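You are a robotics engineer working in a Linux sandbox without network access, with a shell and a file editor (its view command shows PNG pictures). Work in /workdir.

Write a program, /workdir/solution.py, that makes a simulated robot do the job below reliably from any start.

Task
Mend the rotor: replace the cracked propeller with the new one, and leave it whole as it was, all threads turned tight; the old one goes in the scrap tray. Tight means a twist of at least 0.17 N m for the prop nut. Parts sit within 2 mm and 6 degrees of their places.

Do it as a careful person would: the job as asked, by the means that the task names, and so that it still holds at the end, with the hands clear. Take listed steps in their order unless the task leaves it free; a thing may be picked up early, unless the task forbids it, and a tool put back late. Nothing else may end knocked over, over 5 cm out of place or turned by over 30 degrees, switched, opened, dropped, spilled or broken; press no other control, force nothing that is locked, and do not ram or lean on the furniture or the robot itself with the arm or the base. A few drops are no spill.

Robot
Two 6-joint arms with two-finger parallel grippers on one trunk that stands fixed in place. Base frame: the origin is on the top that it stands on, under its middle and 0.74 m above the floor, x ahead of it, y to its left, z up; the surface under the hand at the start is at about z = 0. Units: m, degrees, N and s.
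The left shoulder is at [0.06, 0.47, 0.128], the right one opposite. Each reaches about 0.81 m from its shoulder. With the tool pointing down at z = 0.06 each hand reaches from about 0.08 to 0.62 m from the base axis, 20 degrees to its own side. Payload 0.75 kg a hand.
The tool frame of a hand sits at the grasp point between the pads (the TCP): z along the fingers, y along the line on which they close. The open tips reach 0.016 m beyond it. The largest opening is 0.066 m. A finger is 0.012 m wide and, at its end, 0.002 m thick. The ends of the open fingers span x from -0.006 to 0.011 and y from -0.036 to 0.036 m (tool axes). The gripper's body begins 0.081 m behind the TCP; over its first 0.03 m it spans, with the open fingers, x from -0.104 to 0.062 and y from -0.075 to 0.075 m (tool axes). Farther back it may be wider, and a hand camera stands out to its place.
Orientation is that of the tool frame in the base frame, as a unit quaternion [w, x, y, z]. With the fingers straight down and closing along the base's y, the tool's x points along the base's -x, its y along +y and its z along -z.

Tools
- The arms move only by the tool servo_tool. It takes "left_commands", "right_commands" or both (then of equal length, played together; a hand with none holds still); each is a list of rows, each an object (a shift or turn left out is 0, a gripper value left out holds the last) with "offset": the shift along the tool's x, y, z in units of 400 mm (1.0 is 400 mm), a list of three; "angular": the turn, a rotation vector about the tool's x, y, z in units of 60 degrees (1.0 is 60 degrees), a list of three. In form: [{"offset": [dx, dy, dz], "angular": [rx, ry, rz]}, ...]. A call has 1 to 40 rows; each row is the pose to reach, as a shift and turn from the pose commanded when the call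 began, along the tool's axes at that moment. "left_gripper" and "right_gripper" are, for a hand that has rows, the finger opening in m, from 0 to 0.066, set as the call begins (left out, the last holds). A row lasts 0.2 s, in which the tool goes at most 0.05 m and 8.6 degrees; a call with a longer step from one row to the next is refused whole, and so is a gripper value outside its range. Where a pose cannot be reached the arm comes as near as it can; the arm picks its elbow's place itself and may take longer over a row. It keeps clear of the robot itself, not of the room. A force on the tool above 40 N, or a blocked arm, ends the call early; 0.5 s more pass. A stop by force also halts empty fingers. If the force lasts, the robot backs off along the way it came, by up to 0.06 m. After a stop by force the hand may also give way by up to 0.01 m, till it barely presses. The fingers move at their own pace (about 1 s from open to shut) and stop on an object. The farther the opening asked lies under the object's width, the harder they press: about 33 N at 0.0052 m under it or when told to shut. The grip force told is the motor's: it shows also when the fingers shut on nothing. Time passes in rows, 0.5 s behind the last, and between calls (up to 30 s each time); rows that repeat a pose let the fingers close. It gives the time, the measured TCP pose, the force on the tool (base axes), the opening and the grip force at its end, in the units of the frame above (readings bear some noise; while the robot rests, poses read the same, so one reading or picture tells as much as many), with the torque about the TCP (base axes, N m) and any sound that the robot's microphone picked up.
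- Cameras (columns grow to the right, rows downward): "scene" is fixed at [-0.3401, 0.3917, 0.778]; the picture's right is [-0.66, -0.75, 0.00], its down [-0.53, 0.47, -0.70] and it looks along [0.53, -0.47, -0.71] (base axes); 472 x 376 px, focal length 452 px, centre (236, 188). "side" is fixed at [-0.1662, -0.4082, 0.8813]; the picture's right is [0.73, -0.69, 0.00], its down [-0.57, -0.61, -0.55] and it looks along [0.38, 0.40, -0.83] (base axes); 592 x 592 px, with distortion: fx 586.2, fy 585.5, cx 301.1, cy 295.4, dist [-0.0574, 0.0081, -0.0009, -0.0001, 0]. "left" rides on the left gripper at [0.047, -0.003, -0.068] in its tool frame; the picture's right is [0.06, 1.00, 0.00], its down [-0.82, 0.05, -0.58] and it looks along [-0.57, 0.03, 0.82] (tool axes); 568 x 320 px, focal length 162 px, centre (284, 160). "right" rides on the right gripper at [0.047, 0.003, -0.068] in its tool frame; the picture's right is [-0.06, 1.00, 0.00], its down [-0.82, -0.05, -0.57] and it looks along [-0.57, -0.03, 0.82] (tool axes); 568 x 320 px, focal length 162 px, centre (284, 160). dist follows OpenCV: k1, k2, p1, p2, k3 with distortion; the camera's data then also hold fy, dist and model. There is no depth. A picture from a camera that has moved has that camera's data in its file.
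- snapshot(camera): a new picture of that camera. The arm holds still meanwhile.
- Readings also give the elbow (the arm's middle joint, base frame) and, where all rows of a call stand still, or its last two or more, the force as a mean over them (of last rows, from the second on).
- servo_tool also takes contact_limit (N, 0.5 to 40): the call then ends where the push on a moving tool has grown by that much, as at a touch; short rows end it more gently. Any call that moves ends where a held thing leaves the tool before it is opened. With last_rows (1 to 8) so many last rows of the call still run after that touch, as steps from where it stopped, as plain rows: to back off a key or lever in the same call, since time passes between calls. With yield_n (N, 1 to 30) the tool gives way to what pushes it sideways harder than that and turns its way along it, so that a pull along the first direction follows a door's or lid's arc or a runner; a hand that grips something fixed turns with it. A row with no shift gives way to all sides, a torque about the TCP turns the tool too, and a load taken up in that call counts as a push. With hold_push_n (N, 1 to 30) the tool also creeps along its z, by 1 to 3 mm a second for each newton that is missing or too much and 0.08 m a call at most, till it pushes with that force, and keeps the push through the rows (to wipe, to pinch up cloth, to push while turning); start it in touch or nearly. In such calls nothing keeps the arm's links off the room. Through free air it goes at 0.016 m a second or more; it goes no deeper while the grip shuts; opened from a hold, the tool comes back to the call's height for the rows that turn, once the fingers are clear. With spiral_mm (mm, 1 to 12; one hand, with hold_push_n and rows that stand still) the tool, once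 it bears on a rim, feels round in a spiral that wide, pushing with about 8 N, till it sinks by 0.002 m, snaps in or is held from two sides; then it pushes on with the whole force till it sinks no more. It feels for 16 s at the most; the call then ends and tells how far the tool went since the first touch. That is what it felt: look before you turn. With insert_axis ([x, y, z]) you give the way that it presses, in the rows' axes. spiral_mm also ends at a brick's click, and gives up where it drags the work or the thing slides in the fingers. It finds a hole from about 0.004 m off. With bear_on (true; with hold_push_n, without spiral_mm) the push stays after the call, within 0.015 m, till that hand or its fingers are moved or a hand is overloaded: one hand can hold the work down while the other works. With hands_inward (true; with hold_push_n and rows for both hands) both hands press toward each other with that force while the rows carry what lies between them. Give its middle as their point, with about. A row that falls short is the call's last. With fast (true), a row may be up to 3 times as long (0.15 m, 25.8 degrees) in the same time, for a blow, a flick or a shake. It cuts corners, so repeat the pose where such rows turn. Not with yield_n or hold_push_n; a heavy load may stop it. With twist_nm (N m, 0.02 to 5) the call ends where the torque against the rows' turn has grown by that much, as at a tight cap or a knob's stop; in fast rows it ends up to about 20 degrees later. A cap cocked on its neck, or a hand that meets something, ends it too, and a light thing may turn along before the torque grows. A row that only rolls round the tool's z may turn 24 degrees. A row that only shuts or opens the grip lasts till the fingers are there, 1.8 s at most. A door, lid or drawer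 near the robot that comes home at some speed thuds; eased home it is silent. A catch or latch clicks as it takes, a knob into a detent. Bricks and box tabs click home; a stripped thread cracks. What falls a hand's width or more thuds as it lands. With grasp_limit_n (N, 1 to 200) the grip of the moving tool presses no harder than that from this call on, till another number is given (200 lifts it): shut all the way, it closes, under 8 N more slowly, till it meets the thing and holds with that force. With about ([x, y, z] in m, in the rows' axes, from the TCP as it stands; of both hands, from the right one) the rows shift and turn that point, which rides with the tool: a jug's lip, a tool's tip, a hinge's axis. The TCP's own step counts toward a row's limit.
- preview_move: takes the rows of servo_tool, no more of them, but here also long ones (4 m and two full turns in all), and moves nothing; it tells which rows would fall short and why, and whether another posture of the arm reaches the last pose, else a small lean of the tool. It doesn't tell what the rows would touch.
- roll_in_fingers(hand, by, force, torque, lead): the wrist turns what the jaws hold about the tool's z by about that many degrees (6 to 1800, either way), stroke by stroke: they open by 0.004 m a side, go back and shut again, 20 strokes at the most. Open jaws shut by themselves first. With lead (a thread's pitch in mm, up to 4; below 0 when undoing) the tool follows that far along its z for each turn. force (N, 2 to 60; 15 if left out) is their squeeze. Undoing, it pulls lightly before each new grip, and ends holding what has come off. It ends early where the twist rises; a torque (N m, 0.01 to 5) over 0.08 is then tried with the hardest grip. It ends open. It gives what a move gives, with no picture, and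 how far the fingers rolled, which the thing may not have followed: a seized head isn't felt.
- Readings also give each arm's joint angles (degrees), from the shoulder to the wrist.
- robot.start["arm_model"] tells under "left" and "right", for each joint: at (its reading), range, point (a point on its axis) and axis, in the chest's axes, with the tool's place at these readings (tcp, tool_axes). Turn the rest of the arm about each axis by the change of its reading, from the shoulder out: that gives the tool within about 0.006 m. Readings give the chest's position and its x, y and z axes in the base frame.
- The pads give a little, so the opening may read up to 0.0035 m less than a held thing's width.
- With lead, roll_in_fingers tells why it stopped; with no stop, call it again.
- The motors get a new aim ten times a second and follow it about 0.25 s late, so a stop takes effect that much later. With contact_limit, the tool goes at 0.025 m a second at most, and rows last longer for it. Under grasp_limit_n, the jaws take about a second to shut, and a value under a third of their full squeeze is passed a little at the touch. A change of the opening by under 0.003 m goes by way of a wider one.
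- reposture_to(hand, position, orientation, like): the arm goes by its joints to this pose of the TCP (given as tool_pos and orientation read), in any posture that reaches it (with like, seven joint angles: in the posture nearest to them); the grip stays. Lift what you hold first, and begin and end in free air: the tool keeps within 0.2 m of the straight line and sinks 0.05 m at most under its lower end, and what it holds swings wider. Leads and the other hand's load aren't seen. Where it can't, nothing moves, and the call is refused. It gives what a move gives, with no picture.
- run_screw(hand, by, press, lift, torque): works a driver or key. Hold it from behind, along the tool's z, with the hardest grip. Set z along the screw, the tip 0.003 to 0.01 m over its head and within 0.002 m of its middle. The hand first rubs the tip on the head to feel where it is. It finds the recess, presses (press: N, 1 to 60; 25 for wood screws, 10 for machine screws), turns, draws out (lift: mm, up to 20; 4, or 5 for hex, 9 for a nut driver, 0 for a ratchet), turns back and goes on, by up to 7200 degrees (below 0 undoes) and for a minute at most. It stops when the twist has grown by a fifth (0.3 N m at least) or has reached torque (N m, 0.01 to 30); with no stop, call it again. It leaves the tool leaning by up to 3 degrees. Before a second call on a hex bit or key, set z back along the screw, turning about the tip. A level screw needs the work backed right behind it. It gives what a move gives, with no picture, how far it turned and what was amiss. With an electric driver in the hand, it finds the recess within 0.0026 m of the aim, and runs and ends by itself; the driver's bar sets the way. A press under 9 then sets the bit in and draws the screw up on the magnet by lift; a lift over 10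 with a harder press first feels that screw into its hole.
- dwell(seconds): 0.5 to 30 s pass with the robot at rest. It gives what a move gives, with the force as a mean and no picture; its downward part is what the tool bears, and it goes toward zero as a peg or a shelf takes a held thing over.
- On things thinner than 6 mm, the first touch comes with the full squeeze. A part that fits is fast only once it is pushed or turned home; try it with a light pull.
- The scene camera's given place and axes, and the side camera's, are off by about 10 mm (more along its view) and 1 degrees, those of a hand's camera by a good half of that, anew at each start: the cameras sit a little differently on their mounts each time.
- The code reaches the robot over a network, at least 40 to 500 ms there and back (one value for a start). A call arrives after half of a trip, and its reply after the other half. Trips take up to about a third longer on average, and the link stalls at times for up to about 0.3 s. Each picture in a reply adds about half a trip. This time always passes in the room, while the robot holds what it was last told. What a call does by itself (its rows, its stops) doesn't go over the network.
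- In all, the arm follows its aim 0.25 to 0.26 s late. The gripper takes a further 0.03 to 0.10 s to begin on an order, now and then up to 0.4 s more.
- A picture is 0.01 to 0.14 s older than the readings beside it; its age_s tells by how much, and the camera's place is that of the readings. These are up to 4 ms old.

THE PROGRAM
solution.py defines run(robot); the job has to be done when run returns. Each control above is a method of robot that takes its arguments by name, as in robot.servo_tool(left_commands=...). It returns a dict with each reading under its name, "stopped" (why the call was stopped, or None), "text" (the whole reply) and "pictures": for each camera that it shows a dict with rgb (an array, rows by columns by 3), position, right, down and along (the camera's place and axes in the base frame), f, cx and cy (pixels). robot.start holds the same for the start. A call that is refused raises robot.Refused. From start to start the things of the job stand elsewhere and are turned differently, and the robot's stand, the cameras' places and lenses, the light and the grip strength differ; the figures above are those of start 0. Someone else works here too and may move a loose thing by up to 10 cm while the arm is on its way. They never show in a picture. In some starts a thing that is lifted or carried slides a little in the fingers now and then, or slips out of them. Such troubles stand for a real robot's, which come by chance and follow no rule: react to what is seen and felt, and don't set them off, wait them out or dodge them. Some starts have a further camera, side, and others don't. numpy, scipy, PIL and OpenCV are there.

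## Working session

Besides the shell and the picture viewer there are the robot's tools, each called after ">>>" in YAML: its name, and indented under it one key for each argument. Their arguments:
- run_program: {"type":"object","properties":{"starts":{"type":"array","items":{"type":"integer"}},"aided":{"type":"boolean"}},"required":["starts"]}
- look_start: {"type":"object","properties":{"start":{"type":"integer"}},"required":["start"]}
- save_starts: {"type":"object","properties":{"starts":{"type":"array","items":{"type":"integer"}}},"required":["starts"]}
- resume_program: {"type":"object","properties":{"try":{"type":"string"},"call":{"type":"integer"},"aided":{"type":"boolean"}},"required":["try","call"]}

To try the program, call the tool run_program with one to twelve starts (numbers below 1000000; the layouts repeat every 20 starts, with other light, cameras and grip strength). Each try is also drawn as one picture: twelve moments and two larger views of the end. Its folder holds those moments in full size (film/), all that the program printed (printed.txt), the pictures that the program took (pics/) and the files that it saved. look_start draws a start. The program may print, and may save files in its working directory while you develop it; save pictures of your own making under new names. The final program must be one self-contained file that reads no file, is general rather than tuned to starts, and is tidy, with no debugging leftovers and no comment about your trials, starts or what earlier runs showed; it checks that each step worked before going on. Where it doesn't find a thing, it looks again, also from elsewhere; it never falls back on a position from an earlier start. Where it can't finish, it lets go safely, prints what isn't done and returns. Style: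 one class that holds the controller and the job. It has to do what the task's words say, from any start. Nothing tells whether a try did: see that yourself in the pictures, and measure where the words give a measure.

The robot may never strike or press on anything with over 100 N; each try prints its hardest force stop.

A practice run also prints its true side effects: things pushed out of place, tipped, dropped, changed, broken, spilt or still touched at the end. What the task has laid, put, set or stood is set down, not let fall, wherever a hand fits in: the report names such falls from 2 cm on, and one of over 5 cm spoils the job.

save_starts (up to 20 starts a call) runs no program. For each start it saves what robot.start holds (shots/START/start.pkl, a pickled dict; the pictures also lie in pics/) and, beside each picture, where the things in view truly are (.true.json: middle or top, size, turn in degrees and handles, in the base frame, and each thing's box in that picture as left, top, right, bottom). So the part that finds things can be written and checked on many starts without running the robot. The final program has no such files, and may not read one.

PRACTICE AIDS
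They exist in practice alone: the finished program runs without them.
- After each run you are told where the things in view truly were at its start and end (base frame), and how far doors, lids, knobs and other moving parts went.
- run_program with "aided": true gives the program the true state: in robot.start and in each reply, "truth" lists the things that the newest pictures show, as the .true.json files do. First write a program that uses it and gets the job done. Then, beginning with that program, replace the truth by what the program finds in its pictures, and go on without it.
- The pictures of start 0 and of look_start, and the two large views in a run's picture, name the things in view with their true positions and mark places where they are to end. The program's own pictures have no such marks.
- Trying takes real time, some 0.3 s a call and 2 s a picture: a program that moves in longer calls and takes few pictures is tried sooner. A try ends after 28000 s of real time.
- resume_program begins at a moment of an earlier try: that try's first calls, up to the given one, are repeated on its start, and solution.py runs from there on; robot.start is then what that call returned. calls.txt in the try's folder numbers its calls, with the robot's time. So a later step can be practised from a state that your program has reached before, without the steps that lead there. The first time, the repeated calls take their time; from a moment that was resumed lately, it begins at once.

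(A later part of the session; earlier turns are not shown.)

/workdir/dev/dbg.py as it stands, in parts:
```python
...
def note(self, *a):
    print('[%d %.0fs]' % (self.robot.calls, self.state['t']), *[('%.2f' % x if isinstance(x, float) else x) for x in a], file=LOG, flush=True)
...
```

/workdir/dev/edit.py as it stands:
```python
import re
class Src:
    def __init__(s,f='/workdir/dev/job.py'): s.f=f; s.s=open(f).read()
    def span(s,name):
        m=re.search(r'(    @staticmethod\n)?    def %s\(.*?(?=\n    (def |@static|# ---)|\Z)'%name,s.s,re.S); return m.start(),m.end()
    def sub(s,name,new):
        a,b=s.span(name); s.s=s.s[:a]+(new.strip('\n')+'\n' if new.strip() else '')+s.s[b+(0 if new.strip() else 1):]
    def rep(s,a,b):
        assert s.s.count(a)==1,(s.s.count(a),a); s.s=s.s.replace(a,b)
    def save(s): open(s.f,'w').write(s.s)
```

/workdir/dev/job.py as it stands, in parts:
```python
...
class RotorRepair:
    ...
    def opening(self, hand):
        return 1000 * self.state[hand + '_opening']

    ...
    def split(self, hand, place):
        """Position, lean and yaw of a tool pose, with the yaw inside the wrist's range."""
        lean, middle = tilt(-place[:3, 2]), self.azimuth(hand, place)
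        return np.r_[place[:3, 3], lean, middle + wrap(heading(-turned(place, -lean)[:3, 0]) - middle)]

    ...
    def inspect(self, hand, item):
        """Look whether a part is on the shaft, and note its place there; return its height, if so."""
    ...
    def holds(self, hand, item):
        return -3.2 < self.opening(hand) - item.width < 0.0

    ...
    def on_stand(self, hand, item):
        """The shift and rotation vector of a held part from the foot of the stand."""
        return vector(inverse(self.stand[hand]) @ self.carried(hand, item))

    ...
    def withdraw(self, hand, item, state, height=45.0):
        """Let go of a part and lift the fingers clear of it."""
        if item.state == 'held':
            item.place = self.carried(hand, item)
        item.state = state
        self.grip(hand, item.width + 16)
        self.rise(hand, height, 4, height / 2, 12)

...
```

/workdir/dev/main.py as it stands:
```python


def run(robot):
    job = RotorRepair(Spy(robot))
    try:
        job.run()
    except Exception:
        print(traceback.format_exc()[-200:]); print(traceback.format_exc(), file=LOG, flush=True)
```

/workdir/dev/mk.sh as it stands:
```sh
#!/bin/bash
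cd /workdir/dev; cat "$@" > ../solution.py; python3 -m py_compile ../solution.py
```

>>> run_program:
  starts: [800,801,802,803,804,805,806,807,808,809]

```text
start 800: the program ran to its end; ended at 846 s after 503 calls; force stops 0; side effects: none; picture: runs/049_start800/film.png
truly, at the start (base frame, m): new propeller middle [0.142, -0.246, 0.007], turned -161.0 degrees; prop washer middle [0.2, 0.01, 0.13], turned -90.0 degrees; prop nut middle [0.2, 0.01, 0.144], turned -90.0 degrees; cracked propeller middle [0.2, 0.01, 0.119], turned -90.0 degrees; scrap tray top [0.255, 0.26, 0.004], turned -90.0 degrees; leaflet middle [0.494, -0.093, 0.133], turned -84.0 degrees; scrap tray middle [0.255, 0.26, 0.014], turned -90.0 degrees; peg board middle [0.23, -0.23, 0.008], turned -90.0 degrees
truly, at the end (base frame, m): new propeller middle [0.2, 0.01, 0.119], turned -90.0 degrees; prop washer middle [0.2, 0.01, 0.13], turned -107.0 degrees; prop nut middle [0.67, 0.035, 0.015], turned 122.0 degrees; cracked propeller middle [0.258, 0.263, 0.011], turned 1.0 degrees; scrap tray top [0.256, 0.263, 0.004], turned -89.0 degrees; scrap tray middle [0.256, 0.263, 0.014], turned -89.0 degrees; peg board middle [0.23, -0.23, 0.008], turned -90.0 degrees; leaflet middle [0.494, -0.093, 0.133], turned -84.0 degrees
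Stopped, as the prop nut has moved. Not done: fit and tighten the prop nut.

start 801: the program ran to its end; ended at 522 s after 359 calls; force stops 0; side effects: none; picture: runs/049_start801/film.png
truly, at the start (base frame, m): new propeller middle [0.215, -0.311, 0.012], turned -57.0 degrees; prop washer middle [0.25, 0.01, 0.13], turned -90.0 degrees; prop nut middle [0.25, 0.01, 0.144], turned -90.0 degrees; cracked propeller middle [0.25, 0.01, 0.119], turned -90.0 degrees; scrap tray top [0.305, 0.26, 0.004], turned -90.0 degrees; leaflet middle [0.516, -0.077, 0.133], turned -93.0 degrees; scrap tray middle [0.305, 0.26, 0.014], turned -90.0 degrees; peg board middle [0.254, -0.269, 0.008], turned -65.0 degrees
truly, at the end (base frame, m): new propeller middle [0.25, 0.01, 0.119], turned -90.0 degrees; prop washer middle [0.25, 0.01, 0.13], turned -106.0 degrees; prop nut middle [0.25, 0.01, 0.144], turned 139.0 degrees; cracked propeller middle [0.301, 0.254, 0.011], turned 1.0 degrees; scrap tray top [0.305, 0.26, 0.004], turned -90.0 degrees; peg board middle [0.254, -0.269, 0.008], turned -65.0 degrees; scrap tray middle [0.305, 0.26, 0.014], turned -90.0 degrees

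start 802: the program ran to its end; ended at 525 s after 356 calls; force stops 0; side effects: none; picture: runs/049_start802/film.png
truly, at the start (base frame, m): new propeller middle [0.12, -0.27, 0.007], turned 61.0 degrees; prop washer middle [0.3, -0.04, 0.13], turned -90.0 degrees; prop nut middle [0.3, -0.04, 0.144], turned -90.0 degrees; cracked propeller middle [0.3, -0.04, 0.119], turned -90.0 degrees; scrap tray top [0.355, 0.21, 0.004], turned -90.0 degrees; peg board middle [0.192, -0.231, 0.008], turned -66.0 degrees; scrap tray middle [0.355, 0.21, 0.014], turned -90.0 degrees; leaflet middle [0.567, -0.2, 0.133], turned -77.0 degrees
truly, at the end (base frame, m): new propeller middle [0.3, -0.04, 0.119], turned 91.0 degrees; prop washer middle [0.3, -0.04, 0.13], turned -92.0 degrees; prop nut middle [0.3, -0.04, 0.144], turned 146.0 degrees; cracked propeller middle [0.356, 0.214, 0.011], turned -2.0 degrees; scrap tray top [0.355, 0.217, 0.004], turned -90.0 degrees; peg board middle [0.192, -0.231, 0.008], turned -66.0 degrees; scrap tray middle [0.355, 0.217, 0.014], turned -90.0 degrees; leaflet middle [0.567, -0.2, 0.133], turned -77.0 degrees

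start 803: the program ran to its end; ended at 551 s after 361 calls; force stops 0; side effects: none; picture: runs/049_start803/film.png
truly, at the start (base frame, m): new propeller middle [0.229, -0.357, 0.013], turned 68.0 degrees; prop washer middle [0.2, 0.01, 0.13], turned -90.0 degrees; prop nut middle [0.2, 0.01, 0.144], turned -90.0 degrees; cracked propeller middle [0.2, 0.01, 0.119], turned -90.0 degrees; scrap tray top [0.255, 0.26, 0.004], turned -90.0 degrees; leaflet middle [0.534, -0.101, 0.133], turned -90.0 degrees; scrap tray middle [0.255, 0.26, 0.014], turned -90.0 degrees; peg board middle [0.173, -0.288, 0.008], turned -82.0 degrees
truly, at the end (base frame, m): new propeller middle [0.2, 0.01, 0.119], turned 90.0 degrees; prop washer middle [0.2, 0.01, 0.13], turned -112.0 degrees; prop nut middle [0.2, 0.01, 0.144], turned 90.0 degrees; cracked propeller middle [0.249, 0.255, 0.011], turned -2.0 degrees; scrap tray top [0.255, 0.261, 0.004], turned -90.0 degrees; peg board middle [0.173, -0.288, 0.008], turned -82.0 degrees; scrap tray middle [0.255, 0.261, 0.014], turned -90.0 degrees

start 804: the program ran to its end; ended at 520 s after 368 calls; force stops 0; side effects: none; picture: runs/049_start804/film.png
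truly, at the start (base frame, m): new propeller middle [0.253, -0.274, 0.012], turned -136.0 degrees; prop washer middle [0.3, 0.06, 0.13], turned -90.0 degrees; prop nut middle [0.3, 0.06, 0.144], turned -90.0 degrees; cracked propeller middle [0.3, 0.06, 0.119], turned -90.0 degrees; scrap tray top [0.355, 0.31, 0.004], turned -90.0 degrees; peg board middle [0.311, -0.202, 0.008], turned -107.0 degrees; scrap tray middle [0.355, 0.31, 0.014], turned -90.0 degrees
truly, at the end (base frame, m): new propeller middle [0.3, 0.06, 0.119], turned -90.0 degrees; prop washer middle [0.3, 0.06, 0.13], turned -90.0 degrees; prop nut middle [0.3, 0.06, 0.144], turned 147.0 degrees; cracked propeller middle [0.361, 0.303, 0.011], turned -1.0 degrees; scrap tray top [0.355, 0.31, 0.004], turned -90.0 degrees; scrap tray middle [0.355, 0.31, 0.014], turned -90.0 degrees; peg board middle [0.315, -0.204, 0.008], turned -105.0 degrees

start 805: the program ran to its end; ended at 524 s after 376 calls; force stops 0; side effects: none; picture: runs/049_start805/film.png
truly, at the start (base frame, m): new propeller middle [0.312, -0.189, 0.007], turned -53.0 degrees; prop washer middle [0.2, -0.04, 0.13], turned -90.0 degrees; prop nut middle [0.2, -0.04, 0.144], turned -90.0 degrees; cracked propeller middle [0.2, -0.04, 0.119], turned -90.0 degrees; scrap tray top [0.255, 0.21, 0.004], turned -90.0 degrees; leaflet middle [0.523, -0.225, 0.133], turned -90.0 degrees; scrap tray middle [0.255, 0.21, 0.014], turned -90.0 degrees; peg board middle [0.23, -0.28, 0.008], turned -90.0 degrees
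truly, at the end (base frame, m): new propeller middle [0.2, -0.04, 0.119], turned -90.0 degrees; prop washer middle [0.2, -0.04, 0.13], turned -98.0 degrees; prop nut middle [0.2, -0.04, 0.144], turned 122.0 degrees; cracked propeller middle [0.257, 0.209, 0.011], turned 0.0 degrees; scrap tray top [0.255, 0.21, 0.004], turned -90.0 degrees; peg board middle [0.23, -0.28, 0.008], turned -90.0 degrees; scrap tray middle [0.255, 0.21, 0.014], turned -90.0 degrees; leaflet middle [0.523, -0.225, 0.133], turned -90.0 degrees

start 806: the program ran to its end; ended at 519 s after 361 calls; force stops 0; side effects: none; picture: runs/049_start806/film.png
truly, at the start (base frame, m): new propeller middle [0.228, -0.335, 0.013], turned 33.0 degrees; prop washer middle [0.25, 0.01, 0.13], turned -90.0 degrees; prop nut middle [0.25, 0.01, 0.144], turned -90.0 degrees; cracked propeller middle [0.25, 0.01, 0.119], turned -90.0 degrees; scrap tray top [0.305, 0.26, 0.004], turned -90.0 degrees; scrap tray middle [0.305, 0.26, 0.014], turned -90.0 degrees; peg board middle [0.169, -0.296, 0.008], turned -66.0 degrees; leaflet middle [0.586, -0.087, 0.133], turned -91.0 degrees
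truly, at the end (base frame, m): new propeller middle [0.25, 0.01, 0.119], turned 90.0 degrees; prop washer middle [0.25, 0.01, 0.13], turned -104.0 degrees; prop nut middle [0.25, 0.01, 0.144], turned 143.0 degrees; cracked propeller middle [0.307, 0.263, 0.011], turned 0.0 degrees; scrap tray top [0.305, 0.265, 0.004], turned -90.0 degrees; peg board middle [0.169, -0.296, 0.008], turned -66.0 degrees; scrap tray middle [0.305, 0.265, 0.014], turned -90.0 degrees

start 807: the program ran to its end; ended at 605 s after 390 calls; force stops 0; side effects: none; picture: runs/049_start807/film.png
truly, at the start (base frame, m): new propeller middle [0.158, -0.248, 0.013], turned -65.0 degrees; prop washer middle [0.2, -0.04, 0.13], turned -90.0 degrees; prop nut middle [0.2, -0.04, 0.144], turned -90.0 degrees; cracked propeller middle [0.2, -0.04, 0.119], turned -90.0 degrees; scrap tray top [0.255, 0.21, 0.004], turned -90.0 degrees; leaflet middle [0.467, -0.16, 0.133], turned -95.0 degrees; scrap tray middle [0.255, 0.21, 0.014], turned -90.0 degrees; peg board middle [0.148, -0.302, 0.008], turned -106.0 degrees
truly, at the end (base frame, m): new propeller middle [0.2, -0.04, 0.119], turned -90.0 degrees; prop washer middle [0.2, -0.04, 0.13], turned -63.0 degrees; prop nut middle [0.2, -0.04, 0.144], turned 135.0 degrees; cracked propeller middle [0.256, 0.212, 0.011], turned 2.0 degrees; scrap tray top [0.255, 0.21, 0.004], turned -90.0 degrees; peg board middle [0.152, -0.299, 0.008], turned -105.0 degrees; scrap tray middle [0.255, 0.21, 0.014], turned -90.0 degrees; leaflet middle [0.467, -0.16, 0.133], turned -95.0 degrees

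start 808: the program ran to its end; ended at 507 s after 348 calls; force stops 0; side effects: none; picture: runs/049_start808/film.png
truly, at the start (base frame, m): new propeller middle [0.228, -0.301, 0.012], turned 91.0 degrees; prop washer middle [0.25, 0.01, 0.13], turned -90.0 degrees; prop nut middle [0.25, 0.01, 0.144], turned -90.0 degrees; cracked propeller middle [0.25, 0.01, 0.119], turned -90.0 degrees; scrap tray top [0.305, 0.26, 0.004], turned -90.0 degrees; leaflet middle [0.511, -0.127, 0.133], turned -101.0 degrees; peg board middle [0.231, -0.214, 0.008], turned -84.0 degrees; scrap tray middle [0.305, 0.26, 0.014], turned -90.0 degrees
truly, at the end (base frame, m): new propeller middle [0.25, 0.01, 0.119], turned 90.0 degrees; prop washer middle [0.25, 0.01, 0.13], turned -86.0 degrees; prop nut middle [0.25, 0.01, 0.144], turned 152.0 degrees; cracked propeller middle [0.306, 0.266, 0.011], turned 1.0 degrees; scrap tray top [0.305, 0.267, 0.004], turned -90.0 degrees; scrap tray middle [0.305, 0.267, 0.014], turned -90.0 degrees; peg board middle [0.237, -0.213, 0.008], turned -84.0 degrees; leaflet middle [0.511, -0.127, 0.133], turned -101.0 degrees

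start 809: the program ran to its end; ended at 579 s after 371 calls; force stops 0; side effects: none; picture: runs/049_start809/film.png
truly, at the start (base frame, m): new propeller middle [0.177, -0.235, 0.013], turned 177.0 degrees; prop washer middle [0.2, 0.01, 0.13], turned -90.0 degrees; prop nut middle [0.2, 0.01, 0.144], turned -90.0 degrees; cracked propeller middle [0.2, 0.01, 0.119], turned -90.0 degrees; scrap tray top [0.255, 0.26, 0.004], turned -90.0 degrees; leaflet middle [0.487, -0.137, 0.133], turned -89.0 degrees; scrap tray middle [0.255, 0.26, 0.014], turned -90.0 degrees; peg board middle [0.154, -0.162, 0.008], turned -72.0 degrees
truly, at the end (base frame, m): new propeller middle [0.2, 0.01, 0.119], turned -90.0 degrees; prop washer middle [0.2, 0.01, 0.13], turned 166.0 degrees; prop nut middle [0.2, 0.01, 0.144], turned 90.0 degrees; cracked propeller middle [0.256, 0.26, 0.011], turned -2.0 degrees; scrap tray top [0.255, 0.26, 0.004], turned -90.0 degrees; scrap tray middle [0.255, 0.26, 0.014], turned -90.0 degrees; peg board middle [0.153, -0.17, 0.008], turned -72.0 degrees; leaflet middle [0.487, -0.137, 0.133], turned -89.0 degrees
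```

```bash
cd /workdir; cat > dev/calls.py <<'P'
import sys,glob
from PIL import Image,ImageDraw
d=sys.argv[1]; C=[l.split() for l in open(d+'/calls.txt')]
snaps=[int(p[0]) for p in C if p[3]=='snapshot']; pics=sorted(p for p in glob.glob(d+'/pics/*.png') if '/000_' not in p)
if len(sys.argv)==2:
    last=0; out=[]
    for n in snaps: out.append('%d@%s(+%d)'%(n,C[n-1][1].split('.')[0],n-last-1)); last=n
    print(*out[12:])
else:
    sel=[int(a) for a in sys.argv[2:]]; W=Image.new('RGB',(3*426,240*((len(sel)+2)//3)))
    for i,n in enumerate(sel):
        m=Image.open(pics[snaps.index(n)]).convert('RGB').resize((426,240)); ImageDraw.Draw(m).text((4,4),str(n),fill=(255,0,0)); W.paste(m,((i%3)*426,(i//3)*240))
    W.save('/tmp/m.png')
P
python3 dev/calls.py runs/049_start800
```

```text
34@49(+2) 83@155(+48) 102@176(+18) 104@179(+1) 106@182(+1) 118@200(+11) 143@227(+24) 145@231(+1) 147@232(+1) 149@233(+1) 150@234(+0) 152@236(+1) 154@239(+1) 156@240(+1) 158@243(+1) 169@260(+10) 173@268(+3) 176@273(+2) 179@278(+2) 181@279(+1) 194@294(+12) 196@297(+1) 198@300(+1) 200@303(+1) 202@308(+1) 204@310(+1) 213@328(+8) 218@338(+4) 221@342(+2) 224@347(+2) 226@348(+1) 237@360(+10) 239@363(+1) 241@366(+1) 243@368(+1) 261@390(+17) 263@391(+1) 266@395(+2) 268@398(+1) 270@400(+1) 273@405(+2) 276@410(+2) 280@418(+3) 283@422(+2) 286@428(+2) 288@431(+1) 291@438(+2) 294@444(+2) 296@448(+1) 298@451(+1) 301@456(+2) 304@462(+2) 307@471(+2) 310@480(+2) 313@488(+2) 320@500(+6) 323@504(+2) 325@507(+1) 327@509(+1) 330@514(+2) 333@519(+2) 336@524(+2) 339@531(+2) 341@534(+1) 344@541(+2) 347@548(+2) 349@551(+1) 351@554(+1) 354@559(+2) 357@565(+2) 359@569(+1) 362@576(+2) 365@585(+2) 368@593(+2) 375@605(+6) 378@609(+2) 380@612(+1) 383@616(+2) 386@621(+2) 390@629(+3) 393@633(+2) 396@640(+2) 398@643(+1) 401@649(+2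) 404@656(+2) 406@660(+1) 408@663(+1) 411@667(+2) 414@674(+2) 417@683(+2) 420@691(+2) 423@700(+2) 430@712(+6) 433@716(+2) 435@718(+1) 438@723(+2) 441@728(+2) 445@735(+3) 448@740(+2) 451@746(+2) 453@749(+1) 456@755(+2) 459@762(+2) 461@766(+1) 463@769(+1) 466@774(+2) 469@780(+2) 471@784(+1) 474@791(+2) 477@800(+2) 480@808(+2) 487@820(+6) 490@824(+2) 492@827(+1) 495@832(+2) 498@837(+2) 501@842(+2)
```

```bash
cd /workdir; python3 dev/calls.py runs/049_start800 34 83 102 224 263 266 268 270 276 280 283 288; sed -n 66,102p runs/049_start800/calls.txt | awk '{printf "%s:%.1f ", $1, $2-l; l=$2}'
```

```text
66:121.2 67:3.9 68:1.3 69:4.2 70:1.1 71:4.1 72:1.3 73:4.2 74:0.9 75:0.9 76:1.0 77:4.7 78:1.1 79:0.9 80:1.0 81:1.9 82:1.2 83:0.2 84:1.7 85:1.0 86:0.9 87:0.9 88:0.9 89:1.0 90:0.9 91:1.0 92:0.9 93:0.9 94:2.6 95:2.8 96:0.9 97:0.9 98:1.0 99:0.9 100:0.9 101:1.1 102:0.3 
```

View /tmp/m.png

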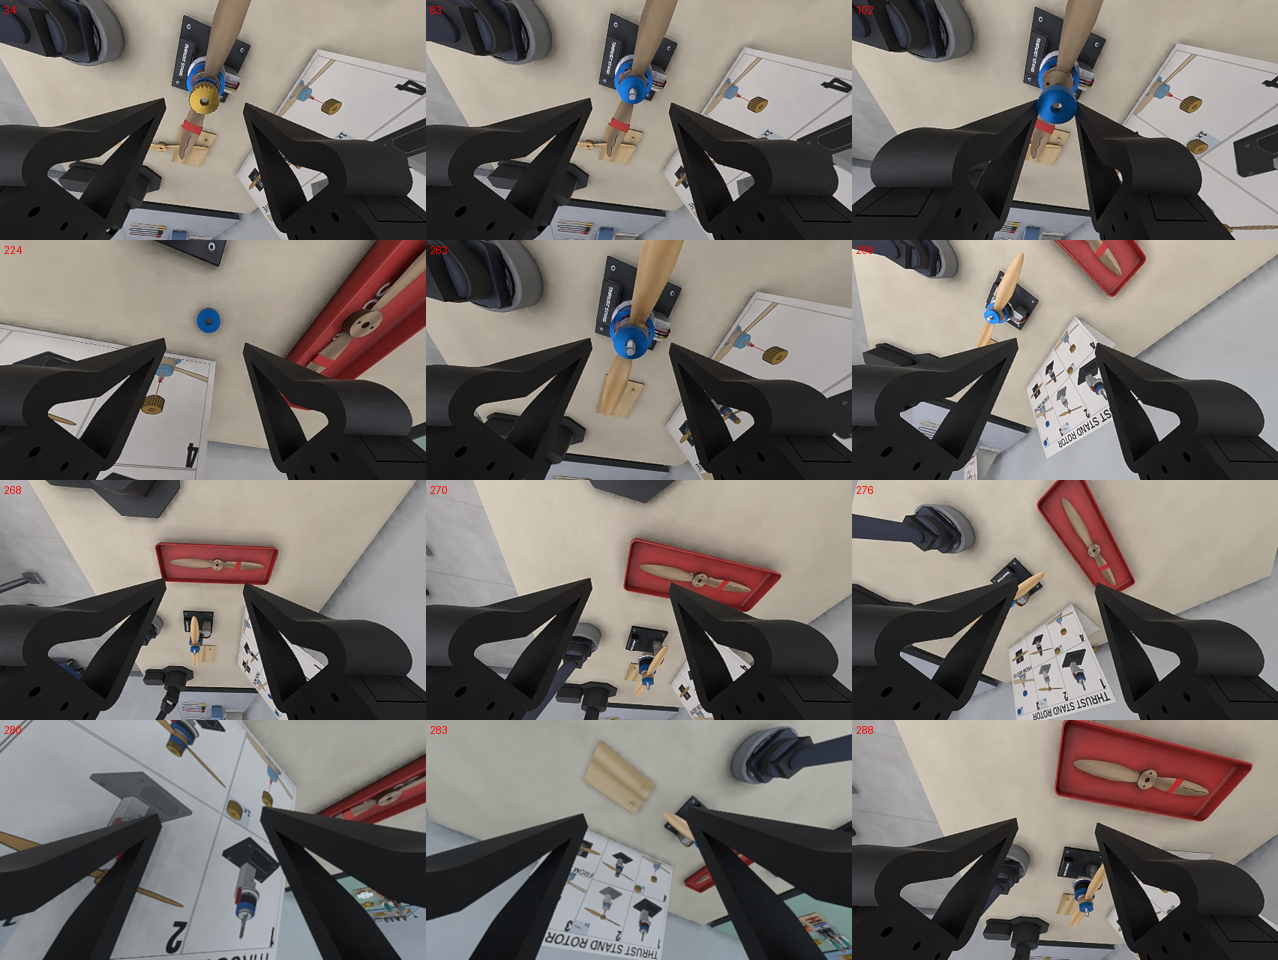

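```bash
cd /workdir; cat > solution.py <<'P'
def run(robot):
    o = robot.start
    print(o['stopped'], o['left_opening'], o['left_gripper_force'], o['left_tool_pos'], [l for l in o['text'].split('\n') if 'sound' in l or 'thud' in l])
P
```

```text
(no output)
```

>>> resume_program:
  try: "runs/049_start800"
  call: 76
  aided: true

```text
start 800: the program ran to its end; ended at 144 s after 0 calls; force stops 0; side effects: rotor nut is still touched; picture: runs/050_start800/film.png
truly, at the start (base frame, m): new propeller middle [0.142, -0.246, 0.007], turned -161.0 degrees; prop washer middle [0.2, 0.01, 0.13], turned -90.0 degrees; prop nut middle [0.2, 0.01, 0.144], turned -90.0 degrees; cracked propeller middle [0.2, 0.01, 0.119], turned -90.0 degrees; scrap tray top [0.255, 0.26, 0.004], turned -90.0 degrees; leaflet middle [0.494, -0.093, 0.133], turned -84.0 degrees; scrap tray middle [0.255, 0.26, 0.014], turned -90.0 degrees; peg board middle [0.23, -0.23, 0.008], turned -90.0 degrees
truly, at the end (base frame, m): new propeller middle [0.142, -0.246, 0.007], turned -161.0 degrees; prop washer middle [0.2, 0.01, 0.13], turned -90.0 degrees; prop nut middle [0.2, 0.01, 0.169], turned -63.0 degrees; cracked propeller middle [0.2, 0.01, 0.119], turned -90.0 degrees; scrap tray top [0.255, 0.26, 0.004], turned -90.0 degrees; peg board middle [0.23, -0.23, 0.008], turned -90.0 degrees; scrap tray middle [0.255, 0.26, 0.014], turned -90.0 degrees; leaflet middle [0.494, -0.093, 0.133], turned -84.0 degrees
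None 0.0277 32.9 [0.1965, 0.0045, 0.1802] []
```

>>> resume_program:
  try: "runs/049_start800"
  call: 77
  aided: true

```text
start 800: the program ran to its end; ended at 149 s after 0 calls; force stops 0; side effects: rotor nut is still touched; picture: runs/051_start800/film.png
truly, at the start (base frame, m): new propeller middle [0.142, -0.246, 0.007], turned -161.0 degrees; prop washer middle [0.2, 0.01, 0.13], turned -90.0 degrees; prop nut middle [0.2, 0.01, 0.144], turned -90.0 degrees; cracked propeller middle [0.2, 0.01, 0.119], turned -90.0 degrees; scrap tray top [0.255, 0.26, 0.004], turned -90.0 degrees; leaflet middle [0.494, -0.093, 0.133], turned -84.0 degrees; scrap tray middle [0.255, 0.26, 0.014], turned -90.0 degrees; peg board middle [0.23, -0.23, 0.008], turned -90.0 degrees
truly, at the end (base frame, m): new propeller middle [0.142, -0.246, 0.007], turned -161.0 degrees; prop washer middle [0.2, 0.01, 0.13], turned -90.0 degrees; prop nut middle [0.307, 0.128, 0.167], turned 150.0 degrees; cracked propeller middle [0.2, 0.01, 0.119], turned -90.0 degrees; scrap tray top [0.255, 0.26, 0.004], turned -90.0 degrees; scrap tray middle [0.255, 0.26, 0.014], turned -90.0 degrees; leaflet middle [0.494, -0.093, 0.133], turned -84.0 degrees; peg board middle [0.23, -0.23, 0.008], turned -90.0 degrees
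None 0.0287 0.3 [0.3046, 0.1226, 0.1797] []
```

```bash
cd /workdir; cp dev/final_v3.py solution.py; md5sum solution.py; grep -h "MISHAP.*slipped" runs/02[1345]_start*/log.txt runs/02[67]_start*/log.txt runs/04[78]_start*/log.txt runs/01*_start*/log.txt runs/020_start*/log.txt 2>/dev/null | cut -c1-150 | head -20
```

```text
ee2a724a8f051115bf8d3a40fdc69eb4  solution.py
[143 223s] MISHAP the cracked propeller has slipped out of the fingers [ 253.     14.2   155.9  -127.28 -126.22   -0.53] true(250,10,138 y-90 t2)
[102 204s] MISHAP the prop washer has slipped out of the fingers [  98.8   -83.9   153.9   120.78 -133.      0.03] true(100,-90,130 y-87 t0)
```

```bash
cd /workdir; for f in $(grep -l "MISHAP.*slipped" runs/02[1345]_start*/log.txt runs/02[67]_start*/log.txt runs/01*_start*/log.txt runs/020_start*/log.txt 2>/dev/null); do n=$(grep -m1 "MISHAP.*slipped" $f | sed 's/\[\([0-9]*\) .*/\1/'); echo $f; sed -n "$((n-3)),$((n))p" ${f/log/text} | cut -c1-260; done
cat > solution.py <<'P'
import numpy as np
def run(robot):
    for k in range(3):
        o = robot.dwell(seconds=0.5)
        s = robot.snapshot(camera='scene')
        print(o['t'], o['stopped'], o['left_opening'], o['left_gripper_force'], [(x['centre'], x['tilt']) for x in s['truth'] if x['name'] == 'prop nut'], [l for l in o['text'].split('\n') if not l.startswith(('left', 'right', 'chest', 't:'))])
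P
```

```text
runs/024_start214/log.txt
140 servo_tool {} 220.8 [253.3  13.1 130.7] F [  4. -11.   0.] T [ 0.05 -0.08  0.03] w 31.7 []
141 servo_tool {} 221.7 [252.8  13.6 139.8] F [-1.  1. -4.] T [-0.23 -0.05  0.  ] w 31.7 []
142 servo_tool {} 222.6 [252.7  13.6 148.8] F [-2.  2. -4.] T [-0.24 -0.03  0.01] w 31.7 []
143 servo_tool {} 223.4 [253.   14.2 155.9] F [-1.  3. -4.] T [-0.21  0.01  0.03] w 33.0 []
runs/027_start417/log.txt
99 servo_tool {} 200.1 [ 98.5 -82.2 141.8] F [1. 7. 3.] T [-0.02  0.09 -0.02] w 29.7 []
100 servo_tool {} 201.2 [ 98.7 -83.1 146.2] F [-1.  2. -5.] T [ 0.34 -0.01  0.  ] w 29.7 []
101 servo_tool {} 202.4 [ 98.6 -84.3 153.1] F [-1. -3. -4.] T [ 0.19 -0.07  0.  ] w 30.7 []
102 servo_tool {} 203.5 [ 98.8 -83.9 153.9] F [  0.  -7. -17.] T [ 0.7  -0.05  0.  ] w 7.4 []
```

>>> resume_program:
  try: "runs/049_start800"
  call: 77
  aided: true

```text
start 800: the program ran to its end; ended at 154 s after 6 calls; force stops 0; side effects: rotor nut is still touched; picture: runs/052_start800/film.png
truly, at the start (base frame, m): new propeller middle [0.142, -0.246, 0.007], turned -161.0 degrees; prop washer middle [0.2, 0.01, 0.13], turned -90.0 degrees; prop nut middle [0.2, 0.01, 0.144], turned -90.0 degrees; cracked propeller middle [0.2, 0.01, 0.119], turned -90.0 degrees; scrap tray top [0.255, 0.26, 0.004], turned -90.0 degrees; leaflet middle [0.494, -0.093, 0.133], turned -84.0 degrees; scrap tray middle [0.255, 0.26, 0.014], turned -90.0 degrees; peg board middle [0.23, -0.23, 0.008], turned -90.0 degrees
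truly, at the end (base frame, m): new propeller middle [0.142, -0.246, 0.007], turned -161.0 degrees; prop washer middle [0.2, 0.01, 0.13], turned -90.0 degrees; prop nut middle [0.307, 0.128, 0.168], turned 144.0 degrees; cracked propeller middle [0.2, 0.01, 0.119], turned -90.0 degrees; scrap tray top [0.255, 0.26, 0.004], turned -90.0 degrees; scrap tray middle [0.255, 0.26, 0.014], turned -90.0 degrees; leaflet middle [0.494, -0.093, 0.133], turned -84.0 degrees; peg board middle [0.23, -0.23, 0.008], turned -90.0 degrees
150.0 None 0.0274 32.4 [([0.307, 0.128, 0.168], 1)] []
151.6 None 0.0274 33.2 [([0.307, 0.128, 0.168], 1)] []
153.1 None 0.0274 33.0 [([0.307, 0.128, 0.168], 1)] []
```

```bash
cd /workdir; cp dev/final_v3.py solution.py; md5sum solution.py
```

```text
ee2a724a8f051115bf8d3a40fdc69eb4  solution.py
```

```bash
cd /workdir; cat > solution.py <<'P'
def run(robot):
    o = robot.start; print('start', o['t'], o['left_opening'], o['left_gripper_force'], o['stopped'])
    if o['left_opening'] < 0.035:
        o = robot.servo_tool(left_commands=[{'offset': [0, 0, 0.04 * k], 'angular': [0, 0, 0.1 * k]} for k in range(1, 6)])
        print('moved', o['t'], o['left_opening'], o['left_gripper_force'], o['stopped'], o['left_tool_pos'])
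P
```

```text
(no output)
```

>>> resume_program:
  try: "runs/049_start800"
  call: 77
  aided: true

```text
start 800: the program ran to its end; ended at 151 s after 1 calls; force stops 0; side effects: rotor nut is still touched; rotor nut does not stay where it was left; picture: runs/053_start800/film.png
truly, at the start (base frame, m): new propeller middle [0.142, -0.246, 0.007], turned -161.0 degrees; prop washer middle [0.2, 0.01, 0.13], turned -90.0 degrees; prop nut middle [0.2, 0.01, 0.144], turned -90.0 degrees; cracked propeller middle [0.2, 0.01, 0.119], turned -90.0 degrees; scrap tray top [0.255, 0.26, 0.004], turned -90.0 degrees; leaflet middle [0.494, -0.093, 0.133], turned -84.0 degrees; scrap tray middle [0.255, 0.26, 0.014], turned -90.0 degrees; peg board middle [0.23, -0.23, 0.008], turned -90.0 degrees
truly, at the end (base frame, m): new propeller middle [0.142, -0.246, 0.007], turned -161.0 degrees; prop washer middle [0.2, 0.01, 0.13], turned -90.0 degrees; prop nut middle [0.308, 0.127, 0.104], turned 113.0 degrees; cracked propeller middle [0.2, 0.01, 0.119], turned -90.0 degrees; scrap tray top [0.255, 0.26, 0.004], turned -90.0 degrees; scrap tray middle [0.255, 0.26, 0.014], turned -90.0 degrees; leaflet middle [0.494, -0.093, 0.133], turned -84.0 degrees; peg board middle [0.23, -0.23, 0.008], turned -90.0 degrees
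start 148.8 0.0289 0.3 None
moved 150.5 0.0274 32.4 None [0.3062, 0.1226, 0.1166]
```

>>> resume_program:
  try: "runs/049_start800"
  call: 78
  aided: true

```text
start 800: the program ran to its end; ended at 150 s after 0 calls; force stops 0; side effects: none; picture: runs/054_start800/film.png
truly, at the start (base frame, m): new propeller middle [0.142, -0.246, 0.007], turned -161.0 degrees; prop washer middle [0.2, 0.01, 0.13], turned -90.0 degrees; prop nut middle [0.2, 0.01, 0.144], turned -90.0 degrees; cracked propeller middle [0.2, 0.01, 0.119], turned -90.0 degrees; scrap tray top [0.255, 0.26, 0.004], turned -90.0 degrees; leaflet middle [0.494, -0.093, 0.133], turned -84.0 degrees; scrap tray middle [0.255, 0.26, 0.014], turned -90.0 degrees; peg board middle [0.23, -0.23, 0.008], turned -90.0 degrees
truly, at the end (base frame, m): new propeller middle [0.142, -0.246, 0.007], turned -161.0 degrees; prop washer middle [0.2, 0.01, 0.13], turned -90.0 degrees; prop nut middle [0.594, 0.104, 0.016], turned 156.0 degrees; cracked propeller middle [0.2, 0.01, 0.119], turned -90.0 degrees; scrap tray top [0.256, 0.263, 0.004], turned -89.0 degrees; scrap tray middle [0.256, 0.263, 0.014], turned -89.0 degrees; leaflet middle [0.494, -0.093, 0.133], turned -84.0 degrees; peg board middle [0.23, -0.23, 0.008], turned -90.0 degrees
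start 149.9 0.0444 0.1 None
```

```bash
cd /workdir; cp dev/final_v3.py solution.py; grep -n "holds(" dev/job.py
```

```text
85:            if item.state == 'held' and not self.holds(hand, item):
491:    def holds(self, hand, item):
556:        if not self.holds(hand, item):
805:        elif self.holds(hand, item) and not self.on_shaft(hand, item):
```

```bash
cd /workdir/dev; cp job.py job_v6.py; python3 - <<'P'
from edit import Src
S=Src()
S.sub('holds','''    def holds(self, hand, item):
        """Whether a part is still between the shut fingers; a grip that goes slack for a moment has not lost it."""
        return self.opening(hand) > 0.7 * item.width
''')
S.rep("""        if not self.holds(hand, item):
            self.withdraw(hand, item, item.state, 25)""","""        if not -3.2 < self.opening(hand) - item.width < 0.0:
            self.withdraw(hand, item, item.state, 25)""")
S.rep("""            near = np.hypot(*self.on_stand(hand, item)[:2]) < 150
            self.withdraw(hand, item, 'loose', 30)
            if near:
                self.inspect(hand, item)
""","""            self.withdraw(hand, item, 'loose', 30)
            self.inspect(hand, item)
""")
S.rep("""            if item.state == 'held' and not self.holds(hand, item):
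""","""            if item.state == 'held' and self.state[hand + '_gripper_force'] < 10: self.note('TEXT SLACK', item.name, self.opening(hand), self.state[hand + '_gripper_force'])
            if item.state == 'held' and not self.holds(hand, item):
""")
S.save()
P
grep -n "def recover" -A14 job.py; cat inject3.py; ./mk.sh head.py job.py dbg.py inject3.py main.py
```

```text
802:    def recover(self, item):
803-        """After a mishap, free the hand and find out whether its part is on the shaft."""
804-        hand = self.busy
805-        if item.state != 'held':
806-            self.rise(hand, 30, 8, 15)
807-        elif self.holds(hand, item) and not self.on_shaft(hand, item):
808-            self.rise(hand, 20, 8, 10)
809-            self.set_down(hand, item)
810-        else:
811-            self.withdraw(hand, item, 'loose', 30)
812-            self.inspect(hand, item)
813-
814-    def persist(self, step, hand, item):
815-        """Do a step of the job, starting it anew after a mishap."""
816-        for attempt in range(ATTEMPTS):

import random
_seed = random.Random()
PLAN = ['liftnut', 'overnew', 'overwas', 'overnut', 'downcra', 'downwas']
_rise, _lift_off, _bring, _press = RotorRepair.rise, RotorRepair.lift_off, RotorRepair.bring_over, RotorRepair.press
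def tag(item): return item.name.split()[0 if item.bladed else 1][:3]
def lift_off(self, hand, item):
    if 'lift' + tag(item) in PLAN:
        PLAN.remove('lift' + tag(item))
        _rise(self, hand, _seed.uniform(10, 26), 3, 3, 7)
        self.note('INJECT lift', item.name, self.on_stand(hand, item)[:3])
        self.grip(hand, item.width + 3)
    return _lift_off(self, hand, item)
def bring_over(self, hand, item):
    _bring(self, hand, item)
    if 'over' + tag(item) in PLAN:
        PLAN.remove('over' + tag(item))
        self.note('INJECT over', item.name, self.on_stand(hand, item)[:3])
        self.grip(hand, item.width + 3)
def press(self, hand, force, seconds, *a, **k):
    held = [p for p in self.parts if p.state == 'held']
    if (force, seconds) == (3, 4) and held and 'down' + tag(held[0]) in PLAN:
        PLAN.remove('down' + tag(held[0]))
        self.note('INJECT down', held[0].name, vector(self.carried(hand, held[0]))[:3])
        self.grip(hand, held[0].width + 3)
    _press(self, hand, force, seconds, *a, **k)
RotorRepair.lift_off, RotorRepair.bring_over, RotorRepair.press = lift_off, bring_over, press
```

```bash
cd /workdir/dev; sed -i 's/self.grip(hand, item.width + 3)/self.grip(hand, item.width + 3); self.grip(hand, 0)/; s/self.grip(hand, held\[0\].width + 3)/self.grip(hand, held[0].width + 3); self.grip(hand, 0)/' inject3.py; ./mk.sh head.py job.py dbg.py inject3.py main.py
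```

```text
(no output)
```

>>> run_program:
  starts: [604,609,610,617]
  aided: true

```text
start 604: the program ran to its end; ended at 659 s after 485 calls; force stops 0; side effects: none; picture: runs/055_start604/film.png
truly, at the start (base frame, m): new propeller middle [0.253, -0.274, 0.012], turned -136.0 degrees; prop washer middle [0.3, 0.06, 0.13], turned -90.0 degrees; prop nut middle [0.3, 0.06, 0.144], turned -90.0 degrees; cracked propeller middle [0.3, 0.06, 0.119], turned -90.0 degrees; scrap tray top [0.355, 0.31, 0.004], turned -90.0 degrees; scrap tray middle [0.355, 0.31, 0.014], turned -90.0 degrees; peg board middle [0.311, -0.202, 0.008], turned -107.0 degrees; leaflet middle [0.661, 0.139, 0.133], turned -91.0 degrees
truly, at the end (base frame, m): new propeller middle [0.3, 0.06, 0.119], turned -91.0 degrees; prop washer middle [0.3, 0.06, 0.13], turned -96.0 degrees; prop nut middle [0.3, 0.06, 0.144], turned -42.0 degrees; cracked propeller middle [0.356, 0.308, 0.011], turned -1.0 degrees; scrap tray top [0.355, 0.31, 0.004], turned -90.0 degrees; scrap tray middle [0.355, 0.31, 0.014], turned -90.0 degrees; peg board middle [0.314, -0.204, 0.008], turned -105.0 degrees

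start 609: the program ran to its end; ended at 840 s after 557 calls; force stops 0; side effects: none; picture: runs/055_start609/film.png
truly, at the start (base frame, m): new propeller middle [0.177, -0.235, 0.013], turned 177.0 degrees; prop washer middle [0.2, 0.01, 0.13], turned -90.0 degrees; prop nut middle [0.2, 0.01, 0.144], turned -90.0 degrees; cracked propeller middle [0.2, 0.01, 0.119], turned -90.0 degrees; scrap tray top [0.255, 0.26, 0.004], turned -90.0 degrees; leaflet middle [0.487, -0.137, 0.133], turned -89.0 degrees; peg board middle [0.154, -0.162, 0.008], turned -72.0 degrees; scrap tray middle [0.255, 0.26, 0.014], turned -90.0 degrees
truly, at the end (base frame, m): new propeller middle [0.2, 0.01, 0.119], turned -91.0 degrees; prop washer middle [0.2, 0.01, 0.13], turned -172.0 degrees; prop nut middle [0.2, 0.01, 0.144], turned 25.0 degrees; cracked propeller middle [0.254, 0.262, 0.011], turned -2.0 degrees; scrap tray top [0.255, 0.26, 0.004], turned -90.0 degrees; scrap tray middle [0.255, 0.26, 0.014], turned -90.0 degrees; peg board middle [0.154, -0.17, 0.008], turned -72.0 degrees; leaflet middle [0.487, -0.137, 0.133], turned -89.0 degrees

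start 610: the program ran to its end; ended at 857 s after 569 calls; force stops 0; side effects: none; picture: runs/055_start610/film.png
truly, at the start (base frame, m): new propeller middle [0.233, -0.239, 0.013], turned -176.0 degrees; prop washer middle [0.3, -0.04, 0.13], turned -90.0 degrees; prop nut middle [0.3, -0.04, 0.144], turned -90.0 degrees; cracked propeller middle [0.3, -0.04, 0.119], turned -90.0 degrees; scrap tray top [0.355, 0.21, 0.004], turned -90.0 degrees; peg board middle [0.279, -0.205, 0.008], turned -95.0 degrees; scrap tray middle [0.355, 0.21, 0.014], turned -90.0 degrees; leaflet middle [0.586, -0.113, 0.133], turned -79.0 degrees
truly, at the end (base frame, m): new propeller middle [0.3, -0.04, 0.119], turned -89.0 degrees; prop washer middle [0.3, -0.04, 0.13], turned -175.0 degrees; prop nut middle [0.3, -0.04, 0.144], turned -73.0 degrees; cracked propeller middle [0.357, 0.202, 0.011], turned 9.0 degrees; scrap tray top [0.355, 0.21, 0.004], turned -90.0 degrees; peg board middle [0.279, -0.198, 0.008], turned -95.0 degrees; scrap tray middle [0.355, 0.21, 0.014], turned -90.0 degrees

start 617: the program ran to its end; ended at 923 s after 572 calls; force stops 1, the hardest at 42 N; side effects: none; picture: runs/055_start617/film.png
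truly, at the start (base frame, m): new propeller middle [0.243, -0.265, 0.011], turned 62.0 degrees; prop washer middle [0.1, -0.09, 0.13], turned -90.0 degrees; prop nut middle [0.1, -0.09, 0.144], turned -90.0 degrees; cracked propeller middle [0.1, -0.09, 0.119], turned -90.0 degrees; scrap tray top [0.155, 0.16, 0.004], turned -90.0 degrees; leaflet middle [0.451, -0.138, 0.133], turned -94.0 degrees; peg board middle [0.173, -0.322, 0.008], turned -103.0 degrees
truly, at the end (base frame, m): new propeller middle [0.1, -0.09, 0.119], turned 91.0 degrees; prop washer middle [0.1, -0.09, 0.13], turned -79.0 degrees; prop nut middle [0.1, -0.09, 0.144], turned 0.0 degrees; cracked propeller middle [0.159, 0.16, 0.011], turned -1.0 degrees; scrap tray top [0.155, 0.16, 0.004], turned -90.0 degrees; peg board middle [0.172, -0.322, 0.008], turned -103.0 degrees; leaflet middle [0.451, -0.138, 0.133], turned -94.0 degrees; scrap tray middle [0.155, 0.16, 0.014], turned -90.0 degrees
```

```bash
cd /workdir; for d in runs/055_start*; do echo $d $(grep -c INJECT $d/log.txt) injected; grep "MISHAP\|SLACK\|GAVE" $d/log.txt | sed 's/\[ *-\?[0-9.]* .*\] true/true/; s/has slipped out of the fingers/slipped/' | cut -c1-110; done; cd dev; ./mk.sh head.py job.py dbg.py main.py
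```

```text
runs/055_start604 6 injected
[81 139s] TEXT SLACK prop nut 32.00 0.10
true(300,60,151 y-54 t0)
[138 203s] TEXT SLACK prop washer 33.70 0.10
true(179,57,5 y-123 t0)
[191 257s] TEXT SLACK cracked propeller 35.90 0.00
true(356,308,11 y-1 t0)
[245 321s] TEXT SLACK new propeller 35.80 0.00
true(300,60,119 y-90 t0)
[329 418s] TEXT SLACK prop washer 33.70 0.10
true(300,60,130 y-93 t0)
[395 482s] TEXT SLACK prop nut 32.40 0.00
true(300,60,151 y-46 t0)
true(300,60,151 y-46 t0)
runs/055_start609 6 injected
[85 156s] TEXT SLACK prop nut 31.90 0.10
[124 210s] TEXT SLACK prop washer 33.90 0.10
true(319,83,5 y-80 t0)
[178 274s] TEXT SLACK cracked propeller 35.90 0.10
true(254,262,11 y-2 t0)
[241 359s] TEXT SLACK new propeller 35.80 0.10
true(200,10,119 y-91 t0)
[319 462s] TEXT SLACK prop washer 33.50 0.00
true(200,10,130 y-171 t0)
[395 553s] TEXT SLACK prop nut 32.50 0.00
true(200,10,151 y118 t0)
true(304,45,10 y114 t0)
runs/055_start610 6 injected
[73 141s] TEXT SLACK prop nut 31.80 0.20
true(300,-40,151 y-53 t0)
true(300,-40,151 y-129 t0)
[163 279s] TEXT SLACK prop washer 33.60 0.10
true(200,-44,5 y-60 t0)
[215 345s] TEXT SLACK cracked propeller 35.80 0.10
true(357,202,11 y9 t0)
[285 433s] TEXT SLACK new propeller 35.70 0.00
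true(300,-40,119 y-89 t0)
[364 535s] TEXT SLACK prop washer 33.40 0.10
true(300,-40,130 y-176 t0)
[436 617s] TEXT SLACK prop nut 32.10 0.10
true(300,-40,151 y-74 t0)
runs/055_start617 6 injected
[74 150s] TEXT SLACK prop nut 31.50 0.10
true(100,-90,151 y-50 t0)
true(100,-90,151 y-89 t0)
[168 304s] TEXT SLACK prop washer 33.60 0.10
true(-21,-151,5 y-84 t0)
[225 381s] TEXT SLACK cracked propeller 35.70 0.10
true(159,160,11 y-1 t0)
[280 460s] TEXT SLACK new propeller 35.80 0.10
true(100,-90,119 y91 t0)
[359 562s] TEXT SLACK prop washer 33.60 0.10
true(100,-90,130 y-83 t0)
[436 660s] TEXT SLACK prop nut 31.70 0.00
true(100,-90,151 y32 t0)
```

```bash
cd /workdir/dev && cat final.sh && ./final.sh && cp ../solution.py final_v4.py && wc -l ../solution.py && grep -n "note\|DEV\|truth\|SLACK" ../solution.py; python3 -c "import ast;ast.parse(open('/workdir/solution.py').read())"
```

```text
#!/bin/bash
cd /workdir/dev
python3 - <<'P'
src=open('head.py').read()+open('job.py').read()
lines=[l for l in src.split('\n') if 'self.note(' not in l and '# DEV' not in l]
out='\n'.join(lines).rstrip('\n')+'\n\n\ndef run(robot):\n    RotorRepair(robot).run()\n'
out=out.replace('except RuntimeError as error:\n                if attempt ==','except RuntimeError:\n                if attempt ==')
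open('final.py','w').write(out)
for i,l in enumerate(out.split('\n'),1):
    if len(l)>120: print('long',i,len(l))
P
python3 -m py_compile final.py && cp final.py ../solution.py
1083 ../solution.py
573:        """Look whether a part is on the shaft, and note its place there; return its height, if so."""
```

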